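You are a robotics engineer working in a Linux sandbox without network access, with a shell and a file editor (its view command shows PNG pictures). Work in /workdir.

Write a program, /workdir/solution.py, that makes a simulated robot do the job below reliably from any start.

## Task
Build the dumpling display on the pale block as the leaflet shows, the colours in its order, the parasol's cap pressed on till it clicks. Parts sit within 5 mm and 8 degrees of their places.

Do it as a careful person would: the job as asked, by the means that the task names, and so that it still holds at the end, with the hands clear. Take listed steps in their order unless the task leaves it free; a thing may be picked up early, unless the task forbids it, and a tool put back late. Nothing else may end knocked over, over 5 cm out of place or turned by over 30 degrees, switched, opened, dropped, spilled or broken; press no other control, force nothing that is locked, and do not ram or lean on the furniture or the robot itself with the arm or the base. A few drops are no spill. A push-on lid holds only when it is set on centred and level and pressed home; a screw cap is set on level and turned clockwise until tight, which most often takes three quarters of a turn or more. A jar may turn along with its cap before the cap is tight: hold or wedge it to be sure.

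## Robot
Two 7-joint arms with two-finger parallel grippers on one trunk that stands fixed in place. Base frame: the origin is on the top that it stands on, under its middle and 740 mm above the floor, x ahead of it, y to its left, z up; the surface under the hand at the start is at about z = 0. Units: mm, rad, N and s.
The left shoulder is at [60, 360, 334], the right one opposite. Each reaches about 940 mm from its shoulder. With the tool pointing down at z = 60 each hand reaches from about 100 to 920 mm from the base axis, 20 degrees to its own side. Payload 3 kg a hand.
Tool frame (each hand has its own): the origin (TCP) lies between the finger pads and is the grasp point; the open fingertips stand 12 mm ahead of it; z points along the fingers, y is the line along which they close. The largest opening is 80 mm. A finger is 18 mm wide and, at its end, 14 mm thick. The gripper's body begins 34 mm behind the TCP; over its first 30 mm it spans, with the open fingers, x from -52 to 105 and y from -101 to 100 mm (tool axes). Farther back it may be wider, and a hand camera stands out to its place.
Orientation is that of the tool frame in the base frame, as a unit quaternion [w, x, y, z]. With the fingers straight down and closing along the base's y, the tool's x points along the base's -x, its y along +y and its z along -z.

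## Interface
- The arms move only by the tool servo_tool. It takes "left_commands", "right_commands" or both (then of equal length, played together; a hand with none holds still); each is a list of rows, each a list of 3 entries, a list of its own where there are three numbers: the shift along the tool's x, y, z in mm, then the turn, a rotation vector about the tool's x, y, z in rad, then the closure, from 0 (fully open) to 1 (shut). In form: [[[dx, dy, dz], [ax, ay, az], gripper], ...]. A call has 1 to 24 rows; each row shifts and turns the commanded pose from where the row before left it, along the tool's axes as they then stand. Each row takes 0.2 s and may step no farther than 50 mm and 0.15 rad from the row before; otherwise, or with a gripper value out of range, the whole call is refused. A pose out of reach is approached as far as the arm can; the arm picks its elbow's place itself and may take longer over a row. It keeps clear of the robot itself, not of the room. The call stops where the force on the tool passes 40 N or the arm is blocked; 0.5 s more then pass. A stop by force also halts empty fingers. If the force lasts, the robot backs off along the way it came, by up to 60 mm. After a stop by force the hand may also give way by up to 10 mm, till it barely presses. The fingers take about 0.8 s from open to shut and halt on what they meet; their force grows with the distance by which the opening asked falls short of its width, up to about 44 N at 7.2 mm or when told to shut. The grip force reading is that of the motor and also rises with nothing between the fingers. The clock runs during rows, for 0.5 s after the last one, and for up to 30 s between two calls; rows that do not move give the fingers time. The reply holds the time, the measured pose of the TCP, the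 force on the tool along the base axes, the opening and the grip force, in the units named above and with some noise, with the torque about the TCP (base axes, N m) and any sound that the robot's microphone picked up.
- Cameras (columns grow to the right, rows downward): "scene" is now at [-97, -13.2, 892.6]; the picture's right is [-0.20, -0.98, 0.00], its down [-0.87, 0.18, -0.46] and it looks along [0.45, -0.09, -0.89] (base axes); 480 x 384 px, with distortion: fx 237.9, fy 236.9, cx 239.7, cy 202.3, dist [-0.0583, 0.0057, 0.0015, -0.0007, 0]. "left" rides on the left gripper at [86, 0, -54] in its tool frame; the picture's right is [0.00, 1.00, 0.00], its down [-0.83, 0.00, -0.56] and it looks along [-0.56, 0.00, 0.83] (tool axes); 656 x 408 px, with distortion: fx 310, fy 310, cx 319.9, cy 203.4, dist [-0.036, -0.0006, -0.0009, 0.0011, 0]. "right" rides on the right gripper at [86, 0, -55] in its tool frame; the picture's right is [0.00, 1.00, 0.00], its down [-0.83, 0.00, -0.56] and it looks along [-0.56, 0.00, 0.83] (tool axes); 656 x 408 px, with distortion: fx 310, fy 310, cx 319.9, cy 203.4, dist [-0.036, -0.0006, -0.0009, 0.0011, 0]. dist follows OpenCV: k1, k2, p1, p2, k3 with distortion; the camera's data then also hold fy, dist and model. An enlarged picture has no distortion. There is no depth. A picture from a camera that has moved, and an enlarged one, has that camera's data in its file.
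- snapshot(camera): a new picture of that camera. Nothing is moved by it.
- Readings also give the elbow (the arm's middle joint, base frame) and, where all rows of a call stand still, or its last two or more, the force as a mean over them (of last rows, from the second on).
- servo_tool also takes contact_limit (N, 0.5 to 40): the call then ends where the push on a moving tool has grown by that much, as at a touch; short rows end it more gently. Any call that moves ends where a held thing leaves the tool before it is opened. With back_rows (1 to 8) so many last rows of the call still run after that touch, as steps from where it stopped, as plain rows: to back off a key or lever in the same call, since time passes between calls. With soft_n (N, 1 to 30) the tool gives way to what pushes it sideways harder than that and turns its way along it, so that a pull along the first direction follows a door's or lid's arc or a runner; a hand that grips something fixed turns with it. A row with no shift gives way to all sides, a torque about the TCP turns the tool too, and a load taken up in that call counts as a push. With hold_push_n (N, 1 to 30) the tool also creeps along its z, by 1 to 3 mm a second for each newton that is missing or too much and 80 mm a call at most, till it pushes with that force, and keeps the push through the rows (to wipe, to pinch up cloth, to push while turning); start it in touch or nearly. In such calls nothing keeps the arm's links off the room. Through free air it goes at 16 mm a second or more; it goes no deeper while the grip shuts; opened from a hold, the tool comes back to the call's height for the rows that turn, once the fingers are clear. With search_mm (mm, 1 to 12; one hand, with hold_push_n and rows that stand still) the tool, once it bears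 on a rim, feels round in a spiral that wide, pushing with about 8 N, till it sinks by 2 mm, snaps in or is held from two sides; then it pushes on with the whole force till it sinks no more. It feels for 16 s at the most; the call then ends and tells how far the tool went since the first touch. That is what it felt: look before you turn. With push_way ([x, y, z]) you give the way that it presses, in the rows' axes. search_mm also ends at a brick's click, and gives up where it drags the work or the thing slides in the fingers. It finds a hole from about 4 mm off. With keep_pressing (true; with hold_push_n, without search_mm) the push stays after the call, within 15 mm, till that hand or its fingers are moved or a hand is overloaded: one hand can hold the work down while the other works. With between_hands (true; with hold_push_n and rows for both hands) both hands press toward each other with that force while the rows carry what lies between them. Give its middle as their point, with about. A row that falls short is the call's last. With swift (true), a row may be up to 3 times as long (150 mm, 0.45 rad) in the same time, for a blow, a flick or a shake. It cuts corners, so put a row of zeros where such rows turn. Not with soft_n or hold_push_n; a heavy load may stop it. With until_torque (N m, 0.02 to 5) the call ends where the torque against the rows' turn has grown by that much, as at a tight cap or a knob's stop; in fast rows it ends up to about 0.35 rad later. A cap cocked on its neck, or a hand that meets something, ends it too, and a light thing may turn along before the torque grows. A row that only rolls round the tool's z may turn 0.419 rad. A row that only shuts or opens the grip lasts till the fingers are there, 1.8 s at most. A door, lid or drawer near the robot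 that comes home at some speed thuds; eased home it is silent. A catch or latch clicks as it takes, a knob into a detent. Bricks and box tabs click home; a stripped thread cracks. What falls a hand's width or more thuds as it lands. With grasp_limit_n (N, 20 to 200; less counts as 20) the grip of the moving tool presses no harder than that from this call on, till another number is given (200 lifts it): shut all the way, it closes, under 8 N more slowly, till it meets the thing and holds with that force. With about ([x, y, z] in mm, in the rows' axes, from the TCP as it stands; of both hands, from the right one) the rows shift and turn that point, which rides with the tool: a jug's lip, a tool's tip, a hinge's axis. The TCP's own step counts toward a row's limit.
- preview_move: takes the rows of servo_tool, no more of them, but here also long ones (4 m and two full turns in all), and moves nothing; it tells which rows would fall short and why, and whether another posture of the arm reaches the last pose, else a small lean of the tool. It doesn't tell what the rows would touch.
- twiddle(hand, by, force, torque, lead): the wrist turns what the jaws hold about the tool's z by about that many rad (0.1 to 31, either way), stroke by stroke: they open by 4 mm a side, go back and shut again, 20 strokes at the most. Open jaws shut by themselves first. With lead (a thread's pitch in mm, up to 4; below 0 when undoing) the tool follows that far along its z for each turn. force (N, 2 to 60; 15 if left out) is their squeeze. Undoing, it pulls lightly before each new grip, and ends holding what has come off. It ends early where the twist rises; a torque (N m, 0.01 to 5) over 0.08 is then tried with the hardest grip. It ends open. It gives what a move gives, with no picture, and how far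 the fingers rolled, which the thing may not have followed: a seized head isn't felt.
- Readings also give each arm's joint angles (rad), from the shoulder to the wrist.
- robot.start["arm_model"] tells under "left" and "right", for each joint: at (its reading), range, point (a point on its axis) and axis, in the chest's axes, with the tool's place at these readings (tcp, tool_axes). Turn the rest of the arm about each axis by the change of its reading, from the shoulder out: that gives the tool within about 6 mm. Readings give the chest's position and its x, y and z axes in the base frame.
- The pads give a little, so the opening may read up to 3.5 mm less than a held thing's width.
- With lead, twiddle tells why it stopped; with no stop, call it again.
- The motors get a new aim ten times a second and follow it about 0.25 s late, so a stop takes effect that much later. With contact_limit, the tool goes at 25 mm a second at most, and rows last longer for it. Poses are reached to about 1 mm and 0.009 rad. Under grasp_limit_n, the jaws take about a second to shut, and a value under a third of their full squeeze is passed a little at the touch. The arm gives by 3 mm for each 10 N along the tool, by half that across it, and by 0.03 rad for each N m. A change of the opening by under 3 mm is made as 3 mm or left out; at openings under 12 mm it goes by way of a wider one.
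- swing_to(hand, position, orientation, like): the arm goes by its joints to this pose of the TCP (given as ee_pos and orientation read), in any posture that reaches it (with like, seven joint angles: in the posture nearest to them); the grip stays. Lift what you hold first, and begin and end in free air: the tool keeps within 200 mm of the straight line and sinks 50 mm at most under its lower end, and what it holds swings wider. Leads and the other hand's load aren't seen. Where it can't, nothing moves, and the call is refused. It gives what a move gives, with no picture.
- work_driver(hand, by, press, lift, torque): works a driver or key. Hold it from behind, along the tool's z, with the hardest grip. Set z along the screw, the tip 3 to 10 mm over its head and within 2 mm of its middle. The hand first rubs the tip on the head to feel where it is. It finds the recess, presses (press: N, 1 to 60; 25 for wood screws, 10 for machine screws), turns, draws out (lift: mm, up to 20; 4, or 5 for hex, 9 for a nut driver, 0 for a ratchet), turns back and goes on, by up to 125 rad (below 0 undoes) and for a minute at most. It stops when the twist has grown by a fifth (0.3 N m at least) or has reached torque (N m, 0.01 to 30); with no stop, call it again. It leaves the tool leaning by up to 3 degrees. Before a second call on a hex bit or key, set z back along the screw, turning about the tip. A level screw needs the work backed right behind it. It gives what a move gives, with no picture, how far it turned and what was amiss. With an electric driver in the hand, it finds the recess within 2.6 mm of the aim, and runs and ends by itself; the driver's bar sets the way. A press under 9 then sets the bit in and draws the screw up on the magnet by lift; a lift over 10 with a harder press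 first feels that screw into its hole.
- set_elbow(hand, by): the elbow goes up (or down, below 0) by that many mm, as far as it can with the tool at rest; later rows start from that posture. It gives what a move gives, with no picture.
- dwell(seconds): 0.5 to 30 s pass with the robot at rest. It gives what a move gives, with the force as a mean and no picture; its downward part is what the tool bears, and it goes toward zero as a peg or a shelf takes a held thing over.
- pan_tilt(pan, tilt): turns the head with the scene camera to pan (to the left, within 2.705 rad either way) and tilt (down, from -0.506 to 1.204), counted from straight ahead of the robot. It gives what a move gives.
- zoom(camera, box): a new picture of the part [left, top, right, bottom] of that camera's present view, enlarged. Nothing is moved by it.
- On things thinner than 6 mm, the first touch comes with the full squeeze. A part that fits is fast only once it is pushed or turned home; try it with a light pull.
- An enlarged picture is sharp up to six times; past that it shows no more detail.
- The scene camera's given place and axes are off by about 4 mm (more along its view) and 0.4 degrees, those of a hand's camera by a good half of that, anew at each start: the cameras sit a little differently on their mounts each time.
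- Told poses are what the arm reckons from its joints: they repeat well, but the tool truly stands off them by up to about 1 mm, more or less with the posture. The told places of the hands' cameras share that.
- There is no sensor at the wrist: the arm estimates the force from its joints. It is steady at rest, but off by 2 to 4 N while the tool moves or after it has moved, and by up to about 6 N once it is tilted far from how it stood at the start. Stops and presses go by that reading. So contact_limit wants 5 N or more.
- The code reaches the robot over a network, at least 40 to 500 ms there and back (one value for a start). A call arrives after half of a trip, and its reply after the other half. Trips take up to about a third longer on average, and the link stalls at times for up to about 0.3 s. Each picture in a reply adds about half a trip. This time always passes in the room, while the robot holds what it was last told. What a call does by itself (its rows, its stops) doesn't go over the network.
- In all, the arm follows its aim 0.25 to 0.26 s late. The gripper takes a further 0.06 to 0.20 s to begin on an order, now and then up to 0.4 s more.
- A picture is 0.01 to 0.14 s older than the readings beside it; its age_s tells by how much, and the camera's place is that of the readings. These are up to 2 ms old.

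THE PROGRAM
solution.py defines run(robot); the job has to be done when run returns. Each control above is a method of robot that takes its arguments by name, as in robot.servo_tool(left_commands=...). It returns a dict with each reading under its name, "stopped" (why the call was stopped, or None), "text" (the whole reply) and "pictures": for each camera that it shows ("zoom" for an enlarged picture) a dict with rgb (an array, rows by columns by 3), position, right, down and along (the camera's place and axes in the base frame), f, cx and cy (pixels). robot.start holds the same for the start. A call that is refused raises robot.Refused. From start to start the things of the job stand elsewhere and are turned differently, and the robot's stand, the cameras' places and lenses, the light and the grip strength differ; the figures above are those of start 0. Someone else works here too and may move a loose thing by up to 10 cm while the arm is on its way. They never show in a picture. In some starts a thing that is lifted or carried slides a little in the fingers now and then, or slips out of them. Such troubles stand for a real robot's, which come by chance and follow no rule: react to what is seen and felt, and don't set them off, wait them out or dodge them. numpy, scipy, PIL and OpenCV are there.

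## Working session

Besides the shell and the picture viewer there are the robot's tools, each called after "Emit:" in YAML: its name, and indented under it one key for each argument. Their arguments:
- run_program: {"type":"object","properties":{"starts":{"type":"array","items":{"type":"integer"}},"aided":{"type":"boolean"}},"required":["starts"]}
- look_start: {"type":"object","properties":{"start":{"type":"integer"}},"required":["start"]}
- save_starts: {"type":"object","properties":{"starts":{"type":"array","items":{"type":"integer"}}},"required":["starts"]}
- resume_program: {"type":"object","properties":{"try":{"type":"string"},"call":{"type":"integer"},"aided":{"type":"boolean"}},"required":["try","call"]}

Start 0 reads:
t: 0.0
left_ee_pos: [541.7, 218.9, 312.5]
left_orientation: [0.0, 0.0, 1.0, 0.0]
left_contact_force: [0.0, 0.0, 0.0]
left_wrist_torque: [0.0, 0.0, 0.0]
left_gripper_width: 80.0
left_grip_force: 0.1
left_joint angles: [0.202, -0.113, 0.08, 2.253, 0.01, 1.0, 0.276]
left_elbow: [104.0, 344.3, 657.0]
right_ee_pos: [466.3, -298.5, 284.0]
right_orientation: [0.0, 0.0, 1.0, 0.0]
right_contact_force: [0.0, 0.0, 0.0]
right_wrist_torque: [0.0, 0.0, 0.0]
right_gripper_width: 80.0
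right_grip_force: 0.1
right_joint angles: [0.072, -0.354, 0.079, 2.578, 0.033, 0.918, 0.126]
right_elbow: [27.1, -355.9, 658.9]
chest position: [-0.1, -0.1, 333.9]
chest axes: [[1.0, 0.0, 0.0], [0.0, 1.0, 0.0], [0.0, 0.0, 1.0]]
head pan, tilt: [-0.206, 1.091]
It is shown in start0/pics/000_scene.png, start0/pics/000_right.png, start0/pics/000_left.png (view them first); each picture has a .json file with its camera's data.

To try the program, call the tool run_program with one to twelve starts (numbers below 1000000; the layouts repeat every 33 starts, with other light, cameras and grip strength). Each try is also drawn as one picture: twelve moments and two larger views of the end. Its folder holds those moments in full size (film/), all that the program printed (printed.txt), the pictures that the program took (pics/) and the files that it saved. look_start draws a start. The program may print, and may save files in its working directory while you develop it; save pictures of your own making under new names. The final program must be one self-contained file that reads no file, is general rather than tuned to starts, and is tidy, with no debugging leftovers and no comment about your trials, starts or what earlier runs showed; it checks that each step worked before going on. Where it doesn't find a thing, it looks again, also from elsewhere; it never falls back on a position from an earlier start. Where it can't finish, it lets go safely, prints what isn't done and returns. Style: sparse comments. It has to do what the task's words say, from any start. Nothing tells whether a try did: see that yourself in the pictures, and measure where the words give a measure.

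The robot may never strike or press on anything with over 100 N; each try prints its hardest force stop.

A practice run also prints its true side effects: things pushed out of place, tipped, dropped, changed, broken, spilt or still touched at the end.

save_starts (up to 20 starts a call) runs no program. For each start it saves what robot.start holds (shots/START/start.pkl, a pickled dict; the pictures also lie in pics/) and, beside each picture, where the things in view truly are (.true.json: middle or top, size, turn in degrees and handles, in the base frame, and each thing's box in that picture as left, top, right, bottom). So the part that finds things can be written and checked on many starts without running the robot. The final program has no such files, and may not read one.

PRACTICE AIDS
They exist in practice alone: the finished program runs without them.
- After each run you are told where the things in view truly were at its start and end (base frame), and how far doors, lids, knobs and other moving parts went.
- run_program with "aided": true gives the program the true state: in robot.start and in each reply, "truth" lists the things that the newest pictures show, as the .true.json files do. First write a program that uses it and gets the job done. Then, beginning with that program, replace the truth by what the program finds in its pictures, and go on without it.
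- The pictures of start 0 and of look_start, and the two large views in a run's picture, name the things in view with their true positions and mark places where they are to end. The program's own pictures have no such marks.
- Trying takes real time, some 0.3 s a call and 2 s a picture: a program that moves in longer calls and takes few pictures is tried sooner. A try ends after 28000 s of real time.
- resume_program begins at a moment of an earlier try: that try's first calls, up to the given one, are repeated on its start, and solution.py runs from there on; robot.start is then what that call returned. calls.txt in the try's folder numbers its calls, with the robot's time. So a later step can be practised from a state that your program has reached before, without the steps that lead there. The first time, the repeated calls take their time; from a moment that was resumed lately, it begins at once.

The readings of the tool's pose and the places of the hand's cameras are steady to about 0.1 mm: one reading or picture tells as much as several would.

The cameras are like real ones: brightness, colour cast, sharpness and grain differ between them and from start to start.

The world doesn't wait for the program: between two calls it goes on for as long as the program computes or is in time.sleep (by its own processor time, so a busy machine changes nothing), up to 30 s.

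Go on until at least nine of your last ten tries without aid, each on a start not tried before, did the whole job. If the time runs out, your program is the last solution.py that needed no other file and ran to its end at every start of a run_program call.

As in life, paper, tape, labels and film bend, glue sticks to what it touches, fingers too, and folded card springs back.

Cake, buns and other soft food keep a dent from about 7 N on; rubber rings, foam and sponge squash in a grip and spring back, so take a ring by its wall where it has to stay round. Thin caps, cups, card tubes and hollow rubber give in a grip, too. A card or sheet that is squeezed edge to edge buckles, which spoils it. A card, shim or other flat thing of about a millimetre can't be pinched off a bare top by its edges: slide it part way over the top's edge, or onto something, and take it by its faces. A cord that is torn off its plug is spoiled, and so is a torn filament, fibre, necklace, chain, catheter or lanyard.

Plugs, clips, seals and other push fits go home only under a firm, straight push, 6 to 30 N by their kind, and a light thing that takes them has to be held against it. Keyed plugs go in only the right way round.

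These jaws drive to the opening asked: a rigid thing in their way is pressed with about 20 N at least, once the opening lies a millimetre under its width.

```bash
cd /workdir; ls -laR . | head -50; cat start0/pics/*.json
```

```text
.:
total 16
drwxr-xr-x  4 agent agent 4096 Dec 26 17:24 .
drwxr-xr-x 22 root  root  4096 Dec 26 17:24 ..
drwxr-xr-x  2 agent agent 4096 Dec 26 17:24 pics
drwxr-xr-x  3 agent agent 4096 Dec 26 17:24 start0

./pics:
total 8
drwxr-xr-x 2 agent agent 4096 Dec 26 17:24 .
drwxr-xr-x 4 agent agent 4096 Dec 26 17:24 ..

./start0:
total 12
drwxr-xr-x 3 agent agent 4096 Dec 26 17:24 .
drwxr-xr-x 4 agent agent 4096 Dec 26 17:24 ..
drwxr-xr-x 2 agent agent 4096 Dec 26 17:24 pics

./start0/pics:
total 956
drwxr-xr-x 2 agent agent   4096 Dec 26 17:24 .
drwxr-xr-x 3 agent agent   4096 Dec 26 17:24 ..
-rw-r--r-- 1 agent agent    271 Jan  1  1970 000_left.json
-rw-r--r-- 1 agent agent 354910 Jan  1  1970 000_left.png
-rw-r--r-- 1 agent agent    274 Jan  1  1970 000_right.json
-rw-r--r-- 1 agent agent 287158 Jan  1  1970 000_right.png
-rw-r--r-- 1 agent agent    275 Jan  1  1970 000_scene.json
-rw-r--r-- 1 agent agent 307511 Jan  1  1970 000_scene.png
{"position": [456.3, 219.4, 367.1], "right": [0.0007, 1.0, 0.0003], "down": [0.8262, -0.0007, 0.5633], "along": [0.5633, -0.0002, -0.8262], "f": 310.0, "cx": 319.9, "cy": 203.4, "fy": 310.0, "dist": [-0.036, -0.0006, -0.0009, 0.0011, 0], "model": "radial", "age_s": 0.04}{"position": [380.6, -298.2, 338.8], "right": [0.0012, 1.0, -0.0005], "down": [0.8265, -0.0007, 0.5629], "along": [0.5629, -0.0011, -0.8265], "f": 310.0, "cx": 319.9, "cy": 203.4, "fy": 310.0, "dist": [-0.036, -0.0006, -0.0009, 0.0011, 0], "model": "radial", "age_s": 0.024}{"position": [-97.0, -13.2, 892.6], "right": [-0.2045, -0.9789, 0.0], "down":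 [-0.8679, 0.1813, -0.4624], "along": [0.4526, -0.0946, -0.8867], "f": 237.9, "cx": 239.7, "cy": 202.3, "fy": 236.9, "dist": [-0.0583, 0.0057, 0.0015, -0.0007, 0], "model": "radial", "age_s": 0.017}
```

View /workdir/start0/pics/000_scene.png

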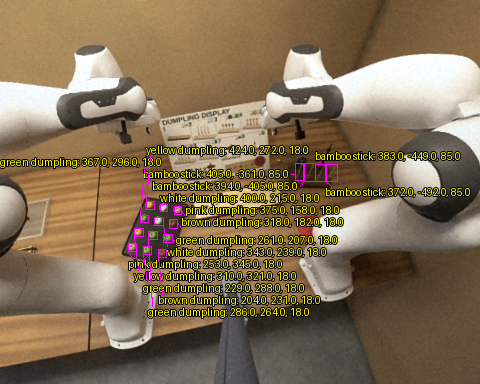

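View /workdir/start0/pics/000_right.png

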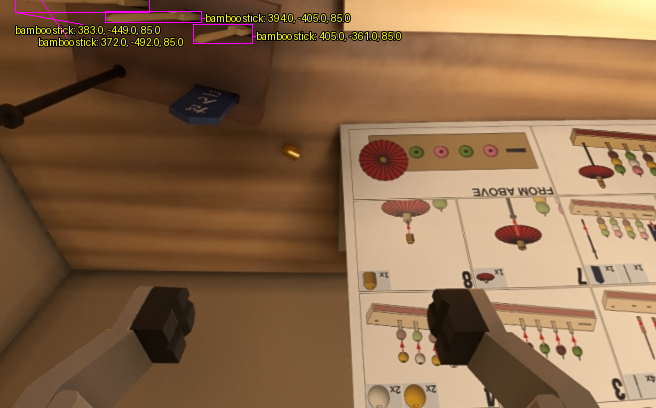

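View /workdir/start0/pics/000_left.png

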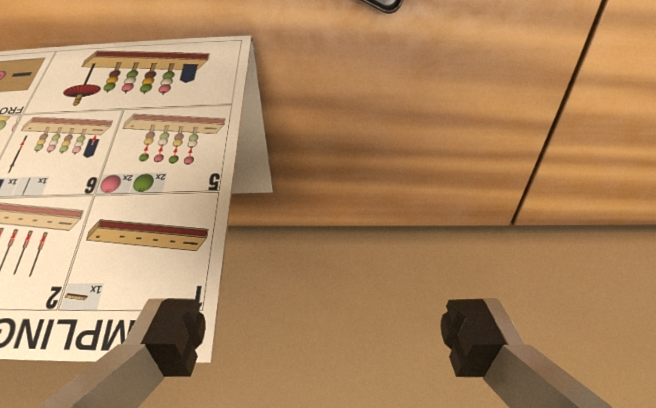

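Emit:
save_starts:
  starts: [0,1,2,3,4,5,6,7,8,9,10,11,12,13,14,15,16,17,18,19]

```text
shots/0: start.pkl, pics/000_scene.true.json, pics/000_right.true.json, pics/000_left.true.json
shots/1: start.pkl, pics/000_scene.true.json, pics/000_right.true.json, pics/000_left.true.json
shots/2: start.pkl, pics/000_scene.true.json, pics/000_right.true.json, pics/000_left.true.json
shots/3: start.pkl, pics/000_scene.true.json, pics/000_right.true.json, pics/000_left.true.json
shots/4: start.pkl, pics/000_scene.true.json, pics/000_right.true.json, pics/000_left.true.json
shots/5: start.pkl, pics/000_scene.true.json, pics/000_right.true.json, pics/000_left.true.json
shots/6: start.pkl, pics/000_scene.true.json, pics/000_right.true.json, pics/000_left.true.json
shots/7: start.pkl, pics/000_scene.true.json, pics/000_right.true.json, pics/000_left.true.json
shots/8: start.pkl, pics/000_scene.true.json, pics/000_right.true.json, pics/000_left.true.json
shots/9: start.pkl, pics/000_scene.true.json, pics/000_right.true.json, pics/000_left.true.json
shots/10: start.pkl, pics/000_scene.true.json, pics/000_right.true.json, pics/000_left.true.json
shots/11: start.pkl, pics/000_scene.true.json, pics/000_right.true.json, pics/000_left.true.json
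shots/12: start.pkl, pics/000_scene.true.json, pics/000_right.true.json, pics/000_left.true.json
shots/13: start.pkl, pics/000_scene.true.json, pics/000_right.true.json, pics/000_left.true.json
shots/14: start.pkl, pics/000_scene.true.json, pics/000_right.true.json, pics/000_left.true.json
shots/15: start.pkl, pics/000_scene.true.json, pics/000_right.true.json, pics/000_left.true.json
shots/16: start.pkl, pics/000_scene.true.json, pics/000_right.true.json, pics/000_left.true.json
shots/17: start.pkl, pics/000_scene.true.json, pics/000_right.true.json, pics/000_left.true.json
shots/18: start.pkl, pics/000_scene.true.json, pics/000_right.true.json, pics/000_left.true.json
shots/19: start.pkl, pics/000_scene.true.json, pics/000_right.true.json, pics/000_left.true.json
```

Emit:
look_start:
  start: 1

```text
t: 0.0
left_ee_pos: [438.3, 338.0, 326.6]
left_orientation: [0.0, 0.0, 1.0, -0.001]
left_contact_force: [0.0, 0.0, 0.0]
left_wrist_torque: [0.0, 0.0, 0.0]
left_gripper_width: 80.1
left_grip_force: 0.1
left_joint angles: [0.038, -0.517, 0.017, 2.599, 0.012, 1.059, 0.049]
left_elbow: [-24.9, 362.1, 649.1]
right_ee_pos: [613.4, 14.9, 332.4]
right_orientation: [0.0, -0.001, 1.0, 0.0]
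right_contact_force: [0.0, 0.0, 0.0]
right_wrist_torque: [0.0, 0.0, 0.0]
right_gripper_width: 80.1
right_grip_force: 0.0
right_joint angles: [0.534, 0.375, 0.073, 1.559, -0.028, 1.21, 0.611]
right_elbow: [222.0, -257.1, 598.0]
chest position: [0.2, 0.1, 334.1]
chest axes: [[1.0, 0.0, 0.0], [0.0, 1.0, 0.0], [0.0, 0.0, 1.0]]
head pan, tilt: [-0.017, 1.056]
pictures: runs/002_start1/pics/000_scene.png, runs/002_start1/pics/000_right.png, runs/002_start1/pics/000_left.png
```

```bash
cd /workdir; ls shots/0 shots/0/pics; for f in shots/0/pics/*.true.json; do echo $f; cat $f; echo; done; python3 -c "
import pickle
d=pickle.load(open('shots/0/start.pkl','rb'))
for k,v in d.items():
    if k=='pictures':
        for c,p in v.items(): print(c,{a:(b.shape if hasattr(b,'shape') else b) for a,b in p.items()})
    else: print(k,repr(v))
"; nproc; free -g; python3 -V; pip list 2>/dev/null
```

```text
shots/0:
pics
start.pkl

shots/0/pics:
000_left.json
000_left.png
000_left.true.json
000_right.json
000_right.png
000_right.true.json
000_scene.json
000_scene.png
000_scene.true.json
shots/0/pics/000_left.true.json
{"time_s": 0.0, "things": [{"name": "bamboo stick", "centre": [405.0, -361.0, 85.0], "size": [11.0, 4.0, 150.0], "yaw": -104.0, "tilt": 2, "foot_top_z": [10.0, 160.0]}, {"name": "bamboo stick", "centre": [394.0, -405.0, 85.0], "size": [11.0, 4.0, 150.0], "yaw": -104.0, "tilt": 2, "foot_top_z": [10.0, 160.0]}, {"name": "bamboo stick", "centre": [383.0, -449.0, 85.0], "size": [11.0, 4.0, 150.0], "yaw": -104.0, "tilt": 2, "foot_top_z": [10.0, 160.0]}, {"name": "bamboo stick", "centre": [372.0, -492.0, 85.0], "size": [11.0, 4.0, 150.0], "yaw": -104.0, "tilt": 2, "foot_top_z": [10.0, 160.0]}, {"name": "green dumpling", "centre": [261.0, 207.0, 18.0], "size": [32.0, 32.0, 27.0], "yaw":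 -113.0, "tilt": 0, "foot_top_z": [4.0, 31.0]}, {"name": "white dumpling", "centre": [400.0, 215.0, 18.0], "size": [32.0, 32.0, 27.0], "yaw": -113.0, "tilt": 0, "foot_top_z": [4.0, 31.0]}, {"name": "pink dumpling", "centre": [253.0, 345.0, 18.0], "size": [32.0, 32.0, 27.0], "yaw": -113.0, "tilt": 0, "foot_top_z": [4.0, 31.0]}, {"name": "brown dumpling", "centre": [318.0, 182.0, 18.0], "size": [32.0, 32.0, 27.0], "yaw": -113.0, "tilt": 0, "foot_top_z": [4.0, 31.0]}, {"name": "yellow dumpling", "centre": [310.0, 321.0, 18.0], "size": [32.0, 32.0, 27.0], "yaw": -113.0, "tilt": 0, "foot_top_z": [4.0, 31.0]}, {"name": "green dumpling", "centre": [367.0, 296.0, 18.0], "size": [32.0, 32.0, 27.0], "yaw": -113.0, "tilt": 0, "foot_top_z": [4.0, 31.0]}, {"name": "green dumpling", "centre": [229.0, 288.0, 18.0], "size": [32.0, 32.0, 27.0], "yaw": -113.0, "tilt": 0, "foot_top_z": [4.0, 31.0]}, {"name": "white dumpling", "centre": [343.0, 239.0, 18.0], "size": [32.0, 32.0, 27.0], "yaw": -113.0, "tilt": 0, "foot_top_z": [4.0, 31.0]}, {"name": "pink dumpling", "centre": [375.0, 158.0, 18.0], "size": [32.0, 32.0, 27.0], "yaw": -113.0, "tilt": 0, "foot_top_z": [4.0, 31.0]}, {"name": "brown dumpling", "centre": [204.0, 231.0, 18.0], "size": [32.0, 32.0, 27.0], "yaw": -113.0, "tilt": 0, "foot_top_z": [4.0, 31.0]}, {"name": "yellow dumpling", "centre": [424.0, 272.0, 18.0], "size": [32.0, 32.0, 27.0], "yaw": -113.0, "tilt": 0, "foot_top_z": [4.0, 31.0]}, {"name": "green dumpling", "centre": [286.0, 264.0, 18.0], "size": [32.0, 32.0, 27.0], "yaw": -113.0, "tilt": 0, "foot_top_z": [4.0, 31.0]}]}
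shots/0/pics/000_right.true.json
{"time_s": 0.0, "things": [{"name": "bamboo stick", "centre": [405.0, -361.0, 85.0], "size": [11.0, 4.0, 150.0], "yaw": -104.0, "tilt": 2, "foot_top_z": [10.0, 160.0], "box": [193, 24, 252, 43]}, {"name": "bamboo stick", "centre": [394.0, -405.0, 85.0], "size": [11.0, 4.0, 150.0], "yaw": -104.0, "tilt": 2, "foot_top_z": [10.0, 160.0], "box": [105, 11, 201, 22]}, {"name": "bamboo stick", "centre": [383.0, -449.0, 85.0], "size": [11.0, 4.0, 150.0], "yaw": -104.0, "tilt": 2, "foot_top_z": [10.0, 160.0], "box": [15, -12, 149, 12]}, {"name": "bamboo stick", "centre": [372.0, -492.0, 85.0], "size": [11.0, 4.0, 150.0], "yaw": -104.0, "tilt": 2, "foot_top_z": [10.0, 160.0], "box": [38, -15, 95, -4]}, {"name": "green dumpling", "centre": [261.0, 207.0, 18.0], "size": [32.0, 32.0, 27.0], "yaw": -113.0, "tilt": 0, "foot_top_z": [4.0, 31.0]}, {"name": "white dumpling", "centre": [400.0, 215.0, 18.0], "size": [32.0, 32.0, 27.0], "yaw": -113.0, "tilt": 0, "foot_top_z": [4.0, 31.0]}, {"name": "pink dumpling", "centre": [253.0, 345.0, 18.0], "size": [32.0, 32.0, 27.0], "yaw": -113.0, "tilt": 0, "foot_top_z": [4.0, 31.0]}, {"name": "brown dumpling", "centre": [318.0, 182.0, 18.0], "size": [32.0, 32.0, 27.0], "yaw": -113.0, "tilt": 0, "foot_top_z": [4.0, 31.0]}, {"name": "yellow dumpling", "centre": [310.0, 321.0, 18.0], "size": [32.0, 32.0, 27.0], "yaw": -113.0, "tilt": 0, "foot_top_z": [4.0, 31.0]}, {"name": "green dumpling", "centre": [367.0, 296.0, 18.0], "size": [32.0, 32.0, 27.0], "yaw": -113.0, "tilt": 0, "foot_top_z": [4.0, 31.0]}, {"name": "green dumpling", "centre": [229.0, 288.0, 18.0], "size": [32.0, 32.0, 27.0], "yaw": -113.0, "tilt": 0, "foot_top_z": [4.0, 31.0]}, {"name": "white dumpling", "centre": [343.0, 239.0, 18.0], "size": [32.0, 32.0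, 27.0], "yaw": -113.0, "tilt": 0, "foot_top_z": [4.0, 31.0]}, {"name": "pink dumpling", "centre": [375.0, 158.0, 18.0], "size": [32.0, 32.0, 27.0], "yaw": -113.0, "tilt": 0, "foot_top_z": [4.0, 31.0]}, {"name": "brown dumpling", "centre": [204.0, 231.0, 18.0], "size": [32.0, 32.0, 27.0], "yaw": -113.0, "tilt": 0, "foot_top_z": [4.0, 31.0]}, {"name": "yellow dumpling", "centre": [424.0, 272.0, 18.0], "size": [32.0, 32.0, 27.0], "yaw": -113.0, "tilt": 0, "foot_top_z": [4.0, 31.0]}, {"name": "green dumpling", "centre": [286.0, 264.0, 18.0], "size": [32.0, 32.0, 27.0], "yaw": -113.0, "tilt": 0, "foot_top_z": [4.0, 31.0]}]}
shots/0/pics/000_scene.true.json
{"time_s": 0.0, "things": [{"name": "bamboo stick", "centre": [405.0, -361.0, 85.0], "size": [11.0, 4.0, 150.0], "yaw": -104.0, "tilt": 2, "foot_top_z": [10.0, 160.0], "box": [295, 163, 303, 180]}, {"name": "bamboo stick", "centre": [394.0, -405.0, 85.0], "size": [11.0, 4.0, 150.0], "yaw": -104.0, "tilt": 2, "foot_top_z": [10.0, 160.0], "box": [304, 163, 315, 181]}, {"name": "bamboo stick", "centre": [383.0, -449.0, 85.0], "size": [11.0, 4.0, 150.0], "yaw": -104.0, "tilt": 2, "foot_top_z": [10.0, 160.0], "box": [315, 164, 326, 181]}, {"name": "bamboo stick", "centre": [372.0, -492.0, 85.0], "size": [11.0, 4.0, 150.0], "yaw": -104.0, "tilt": 2, "foot_top_z": [10.0, 160.0], "box": [325, 164, 337, 181]}, {"name": "green dumpling", "centre": [261.0, 207.0, 18.0], "size": [32.0, 32.0, 27.0], "yaw": -113.0, "tilt": 0, "foot_top_z": [4.0, 31.0], "box": [163, 234, 172, 242]}, {"name": "white dumpling", "centre": [400.0, 215.0, 18.0], "size": [32.0, 32.0, 27.0], "yaw": -113.0, "tilt": 0, "foot_top_z": [4.0, 31.0], "box": [160, 204, 167, 211]}, {"name": "pink dumpling", "centre": [253.0, 345.0, 18.0], "size": [32.0, 32.0, 27.0], "yaw":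 -113.0, "tilt": 0, "foot_top_z": [4.0, 31.0], "box": [128, 243, 136, 251]}, {"name": "brown dumpling", "centre": [318.0, 182.0, 18.0], "size": [32.0, 32.0, 27.0], "yaw": -113.0, "tilt": 0, "foot_top_z": [4.0, 31.0], "box": [169, 219, 177, 228]}, {"name": "yellow dumpling", "centre": [310.0, 321.0, 18.0], "size": [32.0, 32.0, 27.0], "yaw": -113.0, "tilt": 0, "foot_top_z": [4.0, 31.0], "box": [134, 228, 143, 236]}, {"name": "green dumpling", "centre": [367.0, 296.0, 18.0], "size": [32.0, 32.0, 27.0], "yaw": -113.0, "tilt": 0, "foot_top_z": [4.0, 31.0], "box": [140, 215, 148, 222]}, {"name": "green dumpling", "centre": [229.0, 288.0, 18.0], "size": [32.0, 32.0, 27.0], "yaw": -113.0, "tilt": 0, "foot_top_z": [4.0, 31.0], "box": [143, 246, 151, 254]}, {"name": "white dumpling", "centre": [343.0, 239.0, 18.0], "size": [32.0, 32.0, 27.0], "yaw": -113.0, "tilt": 0, "foot_top_z": [4.0, 31.0], "box": [154, 217, 163, 225]}, {"name": "pink dumpling", "centre": [375.0, 158.0, 18.0], "size": [32.0, 32.0, 27.0], "yaw": -113.0, "tilt": 0, "foot_top_z": [4.0, 31.0], "box": [174, 206, 181, 214]}, {"name": "brown dumpling", "centre": [204.0, 231.0, 18.0], "size": [32.0, 32.0, 27.0], "yaw": -113.0, "tilt": 0, "foot_top_z": [4.0, 31.0], "box": [158, 249, 166, 257]}, {"name": "yellow dumpling", "centre": [424.0, 272.0, 18.0], "size": [32.0, 32.0, 27.0], "yaw": -113.0, "tilt": 0, "foot_top_z": [4.0, 31.0], "box": [146, 201, 154, 209]}, {"name": "green dumpling", "centre": [286.0, 264.0, 18.0], "size": [32.0, 32.0, 27.0], "yaw": -113.0, "tilt": 0, "foot_top_z": [4.0, 31.0], "box": [148, 231, 157, 239]}]}
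stopped None
text 't: 0.0\nleft_ee_pos: [541.7, 218.9, 312.5]\nleft_orientation: [0.0, 0.0, 1.0, 0.0]\nleft_contact_force: [0.0, 0.0, 0.0]\nleft_wrist_torque: [0.0, 0.0, 0.0]\nleft_gripper_width: 80.0\nleft_grip_force: 0.1\nleft_joint angles: [0.202, -0.113, 0.08, 2.253, 0.01, 1.0, 0.276]\nleft_elbow: [104.0, 344.3, 657.0]\nright_ee_pos: [466.3, -298.5, 284.0]\nright_orientation: [0.0, 0.0, 1.0, 0.0]\nright_contact_force: [0.0, 0.0, 0.0]\nright_wrist_torque: [0.0, 0.0, 0.0]\nright_gripper_width: 80.0\nright_grip_force: 0.1\nright_joint angles: [0.072, -0.354, 0.079, 2.578, 0.033, 0.918, 0.126]\nright_elbow: [27.1, -355.9, 658.9]\nchest position: [-0.1, -0.1, 333.9]\nchest axes: [[1.0, 0.0, 0.0], [0.0, 1.0, 0.0], [0.0, 0.0, 1.0]]\nhead pan, tilt: [-0.206, 1.091]'
t 0.0
left_ee_pos [541.7, 218.9, 312.5]
left_orientation [0.0, 0.0, 1.0, 0.0]
left_contact_force [0.0, 0.0, 0.0]
left_wrist_torque [0.0, 0.0, 0.0]
left_gripper_width 80.0
left_grip_force 0.1
left_joint angles [0.202, -0.113, 0.08, 2.253, 0.01, 1.0, 0.276]
left_elbow [104.0, 344.3, 657.0]
right_ee_pos [466.3, -298.5, 284.0]
right_orientation [0.0, 0.0, 1.0, 0.0]
right_contact_force [0.0, 0.0, 0.0]
right_wrist_torque [0.0, 0.0, 0.0]
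right_gripper_width 80.0
right_grip_force 0.1
right_joint angles [0.072, -0.354, 0.079, 2.578, 0.033, 0.918, 0.126]
right_elbow [27.1, -355.9, 658.9]
chest position [-0.1, -0.1, 333.9]
chest axes [[1.0, 0.0, 0.0], [0.0, 1.0, 0.0], [0.0, 0.0, 1.0]]
head pan, tilt [-0.206, 1.091]
scene {'position': (3,), 'right': (3,), 'down': (3,), 'along': (3,), 'f': 237.9, 'cx': 239.7, 'cy': 202.3, 'fy': 236.9, 'dist': (5,), 'model': 'radial', 'age_s': 0.017, 'rgb': (384, 480, 3)}
right {'position': (3,), 'right': (3,), 'down': (3,), 'along': (3,), 'f': 310.0, 'cx': 319.9, 'cy': 203.4, 'fy': 310.0, 'dist': (5,), 'model': 'radial', 'age_s': 0.024, 'rgb': (408, 656, 3)}
left {'position': (3,), 'right': (3,), 'down': (3,), 'along': (3,), 'f': 310.0, 'cx': 319.9, 'cy': 203.4, 'fy': 310.0, 'dist': (5,), 'model': 'radial', 'age_s': 0.04, 'rgb': (408, 656, 3)}
arm_model {'left': {'at': [0.20176, -0.11345, 0.08116, 2.25409, 0.01082, 1.00042, 0.27646], 'range': [[-2.86234, 2.86234], [-1.72788, 1.72788], [-2.86234, 2.86234], [0.10472, 3.03687], [-2.86234, 2.86234], [-0.57596, 3.12414], [-3.64774, 2.07694]], 'point': [[60.0, 360.0, 0.0], [60.0, 360.0, 0.0], [24.9, 367.2, 314.0], [103.6, 344.2, 323.3], [457.2, 243.0, 185.5], [457.2, 243.0, 185.5], [541.9, 219.0, 78.5]], 'axis': [[0.0, 0.0, -1.0], [0.2004, 0.9797, 0.0], [0.1109, -0.0227, -0.9936], [0.2786, 0.9604, 0.0092], [-0.8099, 0.2298, 0.5397], [0.273, 0.962, 0.0], [-0.0003, 0.0001, 1.0]], 'slides': [False, False, False, False, False, False, False], 'tcp': [541.9, 219.0, -21.5], 'tool_axes': [[-1.0, 0.0001, -0.0003], [0.0001, 1.0, -0.0001], [0.0003, -0.0001, -1.0]]}, 'right': {'at': [0.07243, -0.3543, 0.07784, 2.5775, 0.03351, 0.91787, 0.12549], 'range': [[-2.86234, 2.86234], [-1.72788, 1.72788], [-2.86234, 2.86234], [0.10472, 3.03687], [-2.86234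, 2.86234], [-0.57596, 3.12414], [-3.64774, 2.07694]], 'point': [[60.0, -360.0, 0.0], [60.0, -360.0, 0.0], [-49.4, -367.9, 296.4], [27.1, -356.0, 324.9], [379.1, -309.0, 157.1], [379.1, -309.0, 157.1], [466.4, -298.1, 50.0]], 'axis': [[0.0, 0.0, 1.0], [-0.0723, 0.9974, 0.0], [-0.3461, -0.0251, 0.9379], [-0.1448, 0.9891, -0.027], [0.788, 0.0988, -0.6077], [-0.1247, 0.9922, -0.0004], [-0.0002, -0.0004, -1.0]], 'slides': [False, False, False, False, False, False, False], 'tcp': [466.4, -298.1, -50.0], 'tool_axes': [[-1.0, 0.0004, 0.0002], [0.0004, 1.0, -0.0004], [-0.0002, -0.0004, -1.0]]}}
2
               total        used        free      shared  buff/cache   available
Mem:               3           0           3           0           0           3
Swap:              0           0           0
Python 3.13.15
```

View /workdir/shots/0/pics/000_scene.png

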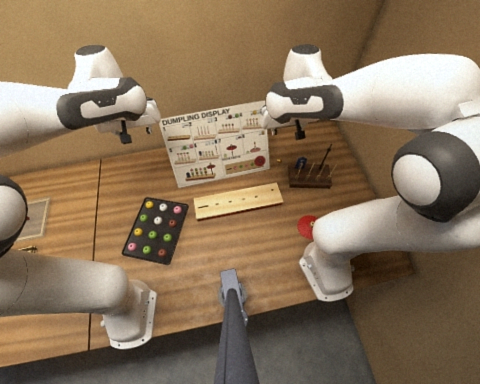

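View /tmp/m0.png

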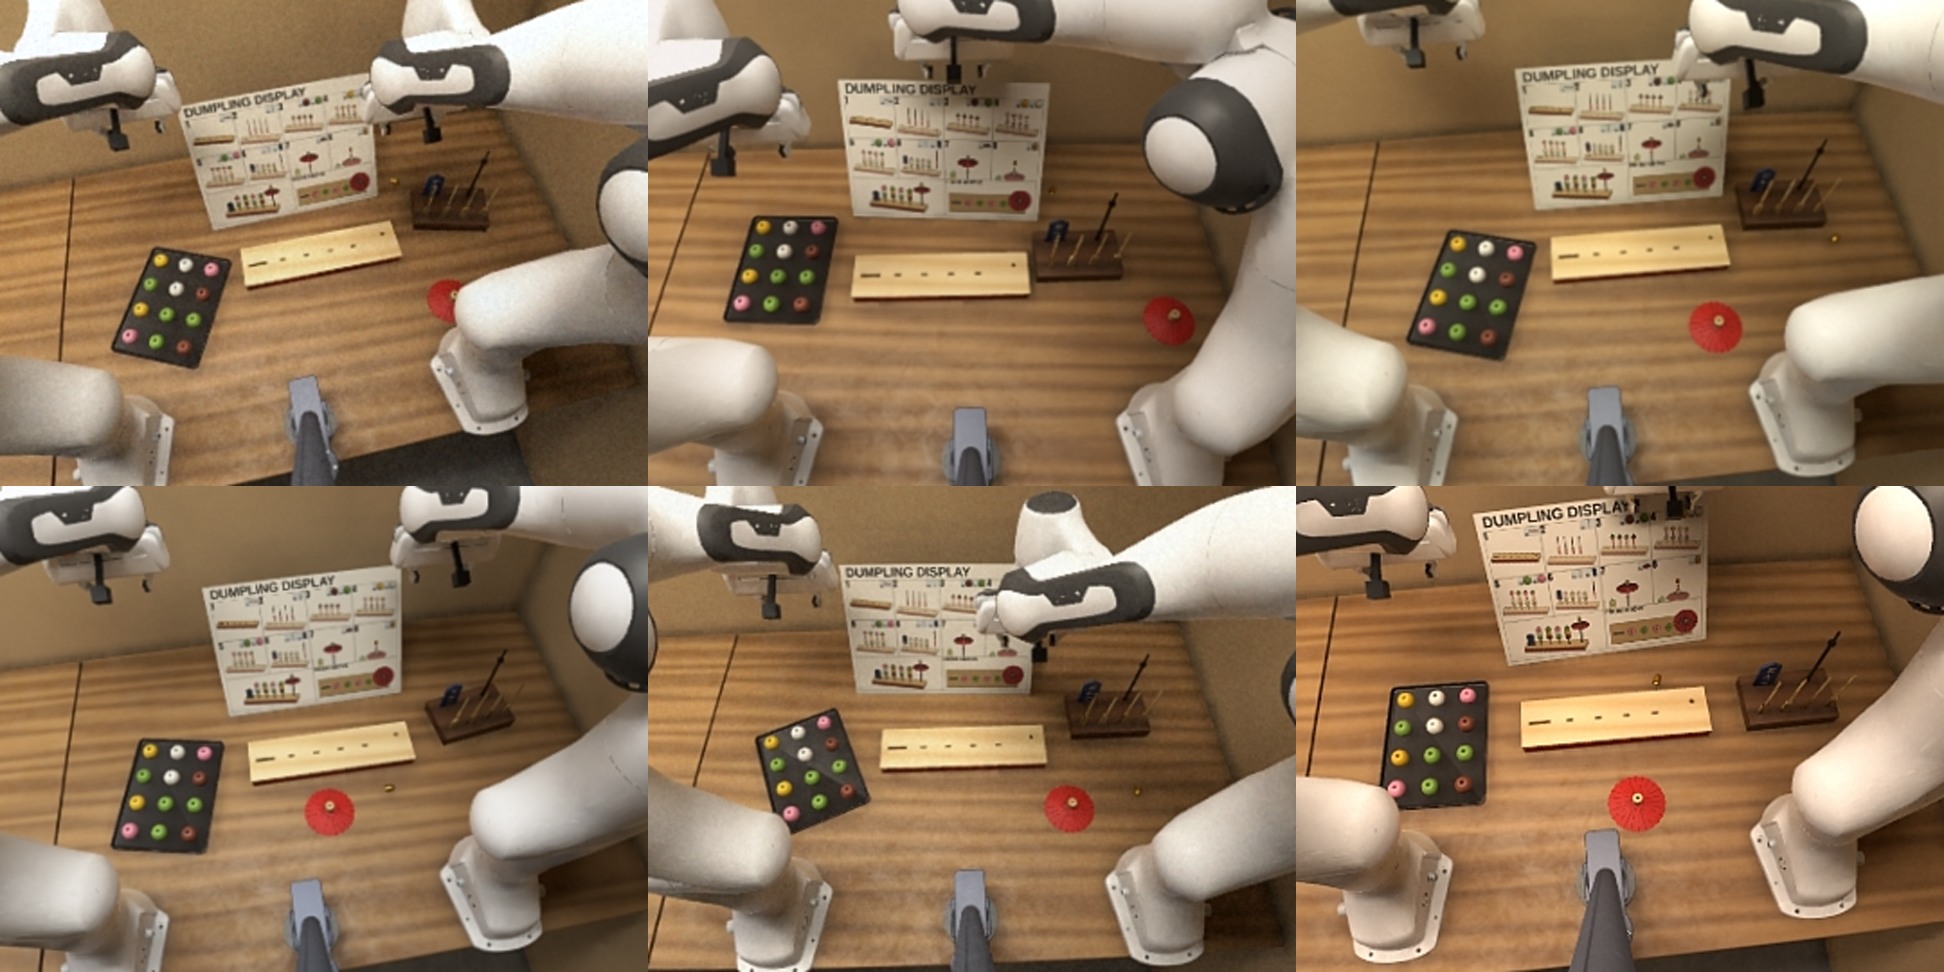

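View /tmp/m6.png

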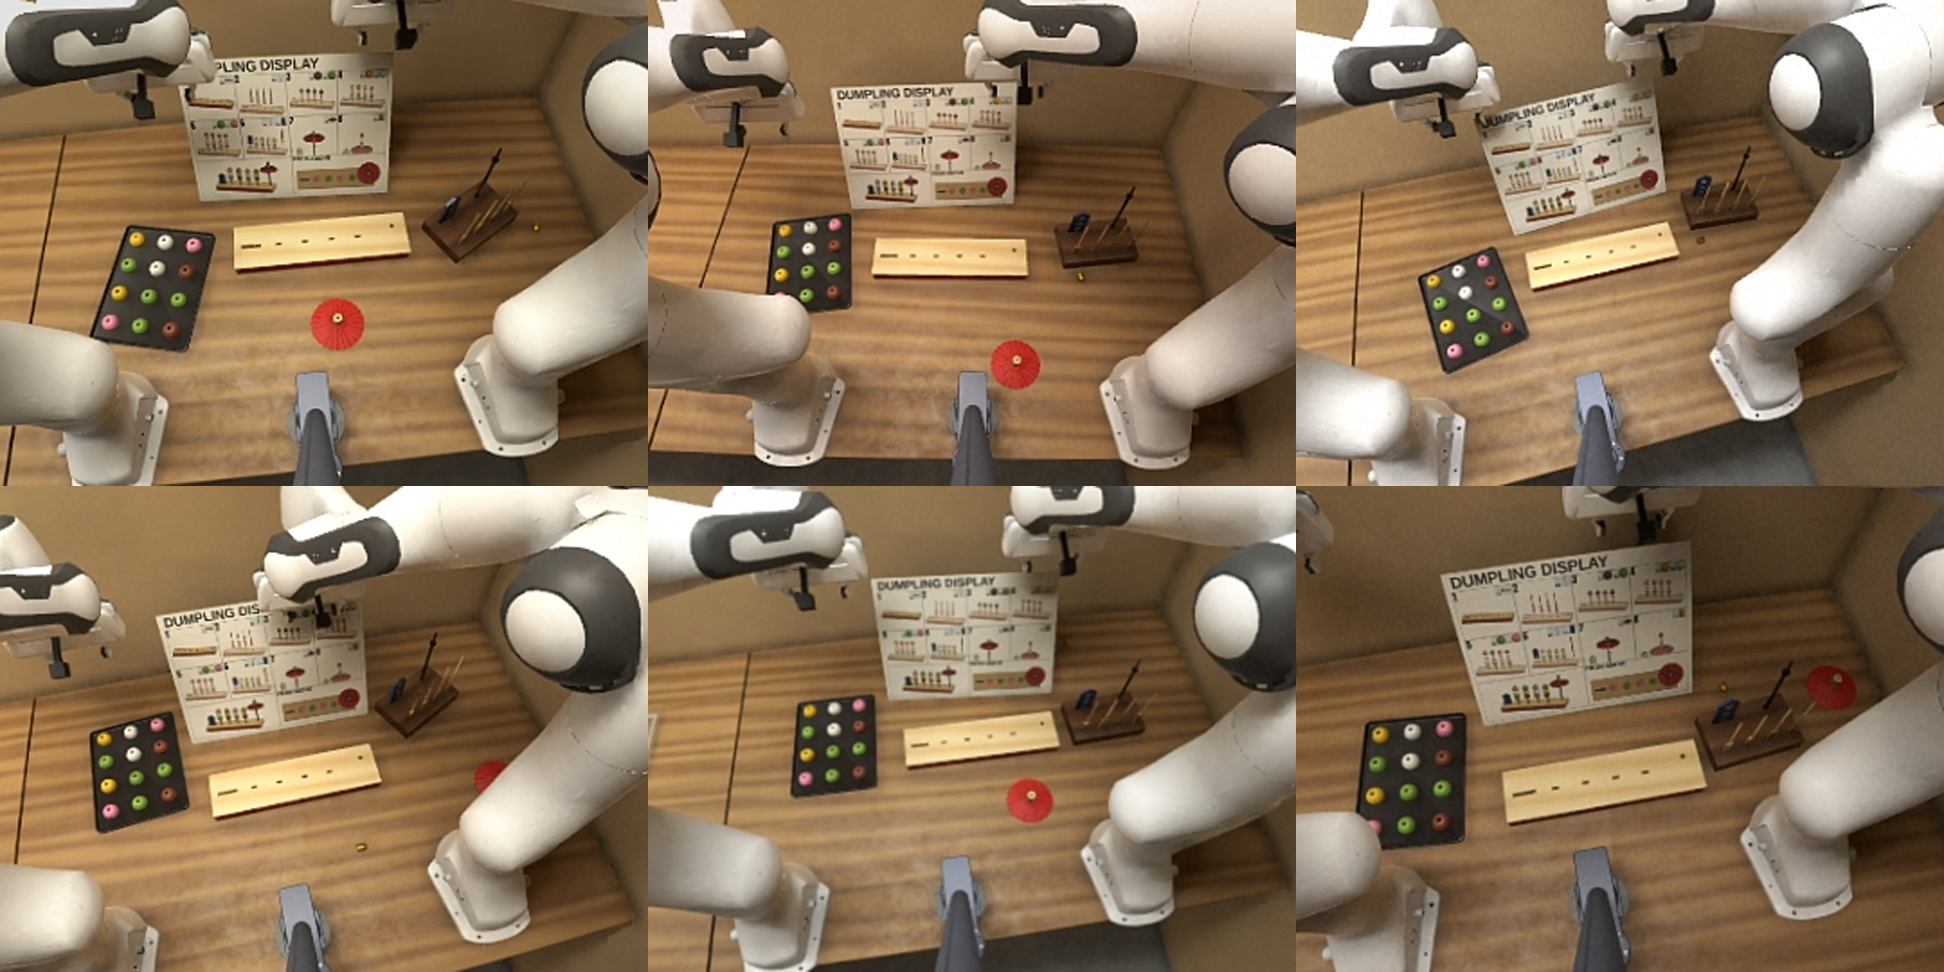

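Emit:
save_starts:
  starts: [20,21,22,23,24,25,26,27,28,29,30,31,32]

```text
shots/20: start.pkl, pics/000_scene.true.json, pics/000_right.true.json, pics/000_left.true.json
shots/21: start.pkl, pics/000_scene.true.json, pics/000_right.true.json, pics/000_left.true.json
shots/22: start.pkl, pics/000_scene.true.json, pics/000_right.true.json, pics/000_left.true.json
shots/23: start.pkl, pics/000_scene.true.json, pics/000_right.true.json, pics/000_left.true.json
shots/24: start.pkl, pics/000_scene.true.json, pics/000_right.true.json, pics/000_left.true.json
shots/25: start.pkl, pics/000_scene.true.json, pics/000_right.true.json, pics/000_left.true.json
shots/26: start.pkl, pics/000_scene.true.json, pics/000_right.true.json, pics/000_left.true.json
shots/27: start.pkl, pics/000_scene.true.json, pics/000_right.true.json, pics/000_left.true.json
shots/28: start.pkl, pics/000_scene.true.json, pics/000_right.true.json, pics/000_left.true.json
shots/29: start.pkl, pics/000_scene.true.json, pics/000_right.true.json, pics/000_left.true.json
shots/30: start.pkl, pics/000_scene.true.json, pics/000_right.true.json, pics/000_left.true.json
shots/31: start.pkl, pics/000_scene.true.json, pics/000_right.true.json, pics/000_left.true.json
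shots/32: start.pkl, pics/000_scene.true.json, pics/000_right.true.json, pics/000_left.true.json
```

```bash
cd /workdir; python3 -c "
import cv2, numpy as np
for k in (12,24):
    ims=[cv2.imread(f'shots/{i}/pics/000_scene.png') for i in range(k,min(33,k+12))]
    while len(ims)<12: ims.append(ims[0]*0)
    ims=[cv2.resize(i[60:330,70:430],None,fx=1.35,fy=1.35,interpolation=cv2.INTER_CUBIC) for i in ims]
    cv2.imwrite(f'/tmp/m{k}.png',np.vstack([np.hstack(ims[:4]),np.hstack(ims[4:8]),np.hstack(ims[8:])]))
"
cat > solution.py <<'E'
import numpy as np
def run(robot):
    r=robot.zoom(camera="scene", box=[150,95,285,195])
    print({k:(v.shape if hasattr(v,'shape') and v.ndim>1 else v) for k,v in r['pictures']['zoom'].items()})
    print(r['text'])
    for box in ([185,170,295,230],[270,130,350,200],[280,200,340,250],[115,190,195,270],[190,150,230,190],[220,150,275,190]):
        r=robot.zoom(camera="scene", box=box)
        print({k:(v.shape if hasattr(v,'shape') and v.ndim>1 else v) for k,v in r['pictures']['zoom'].items()})
    print(robot.start.get('truth'))
E
```

```text
(no output)
```

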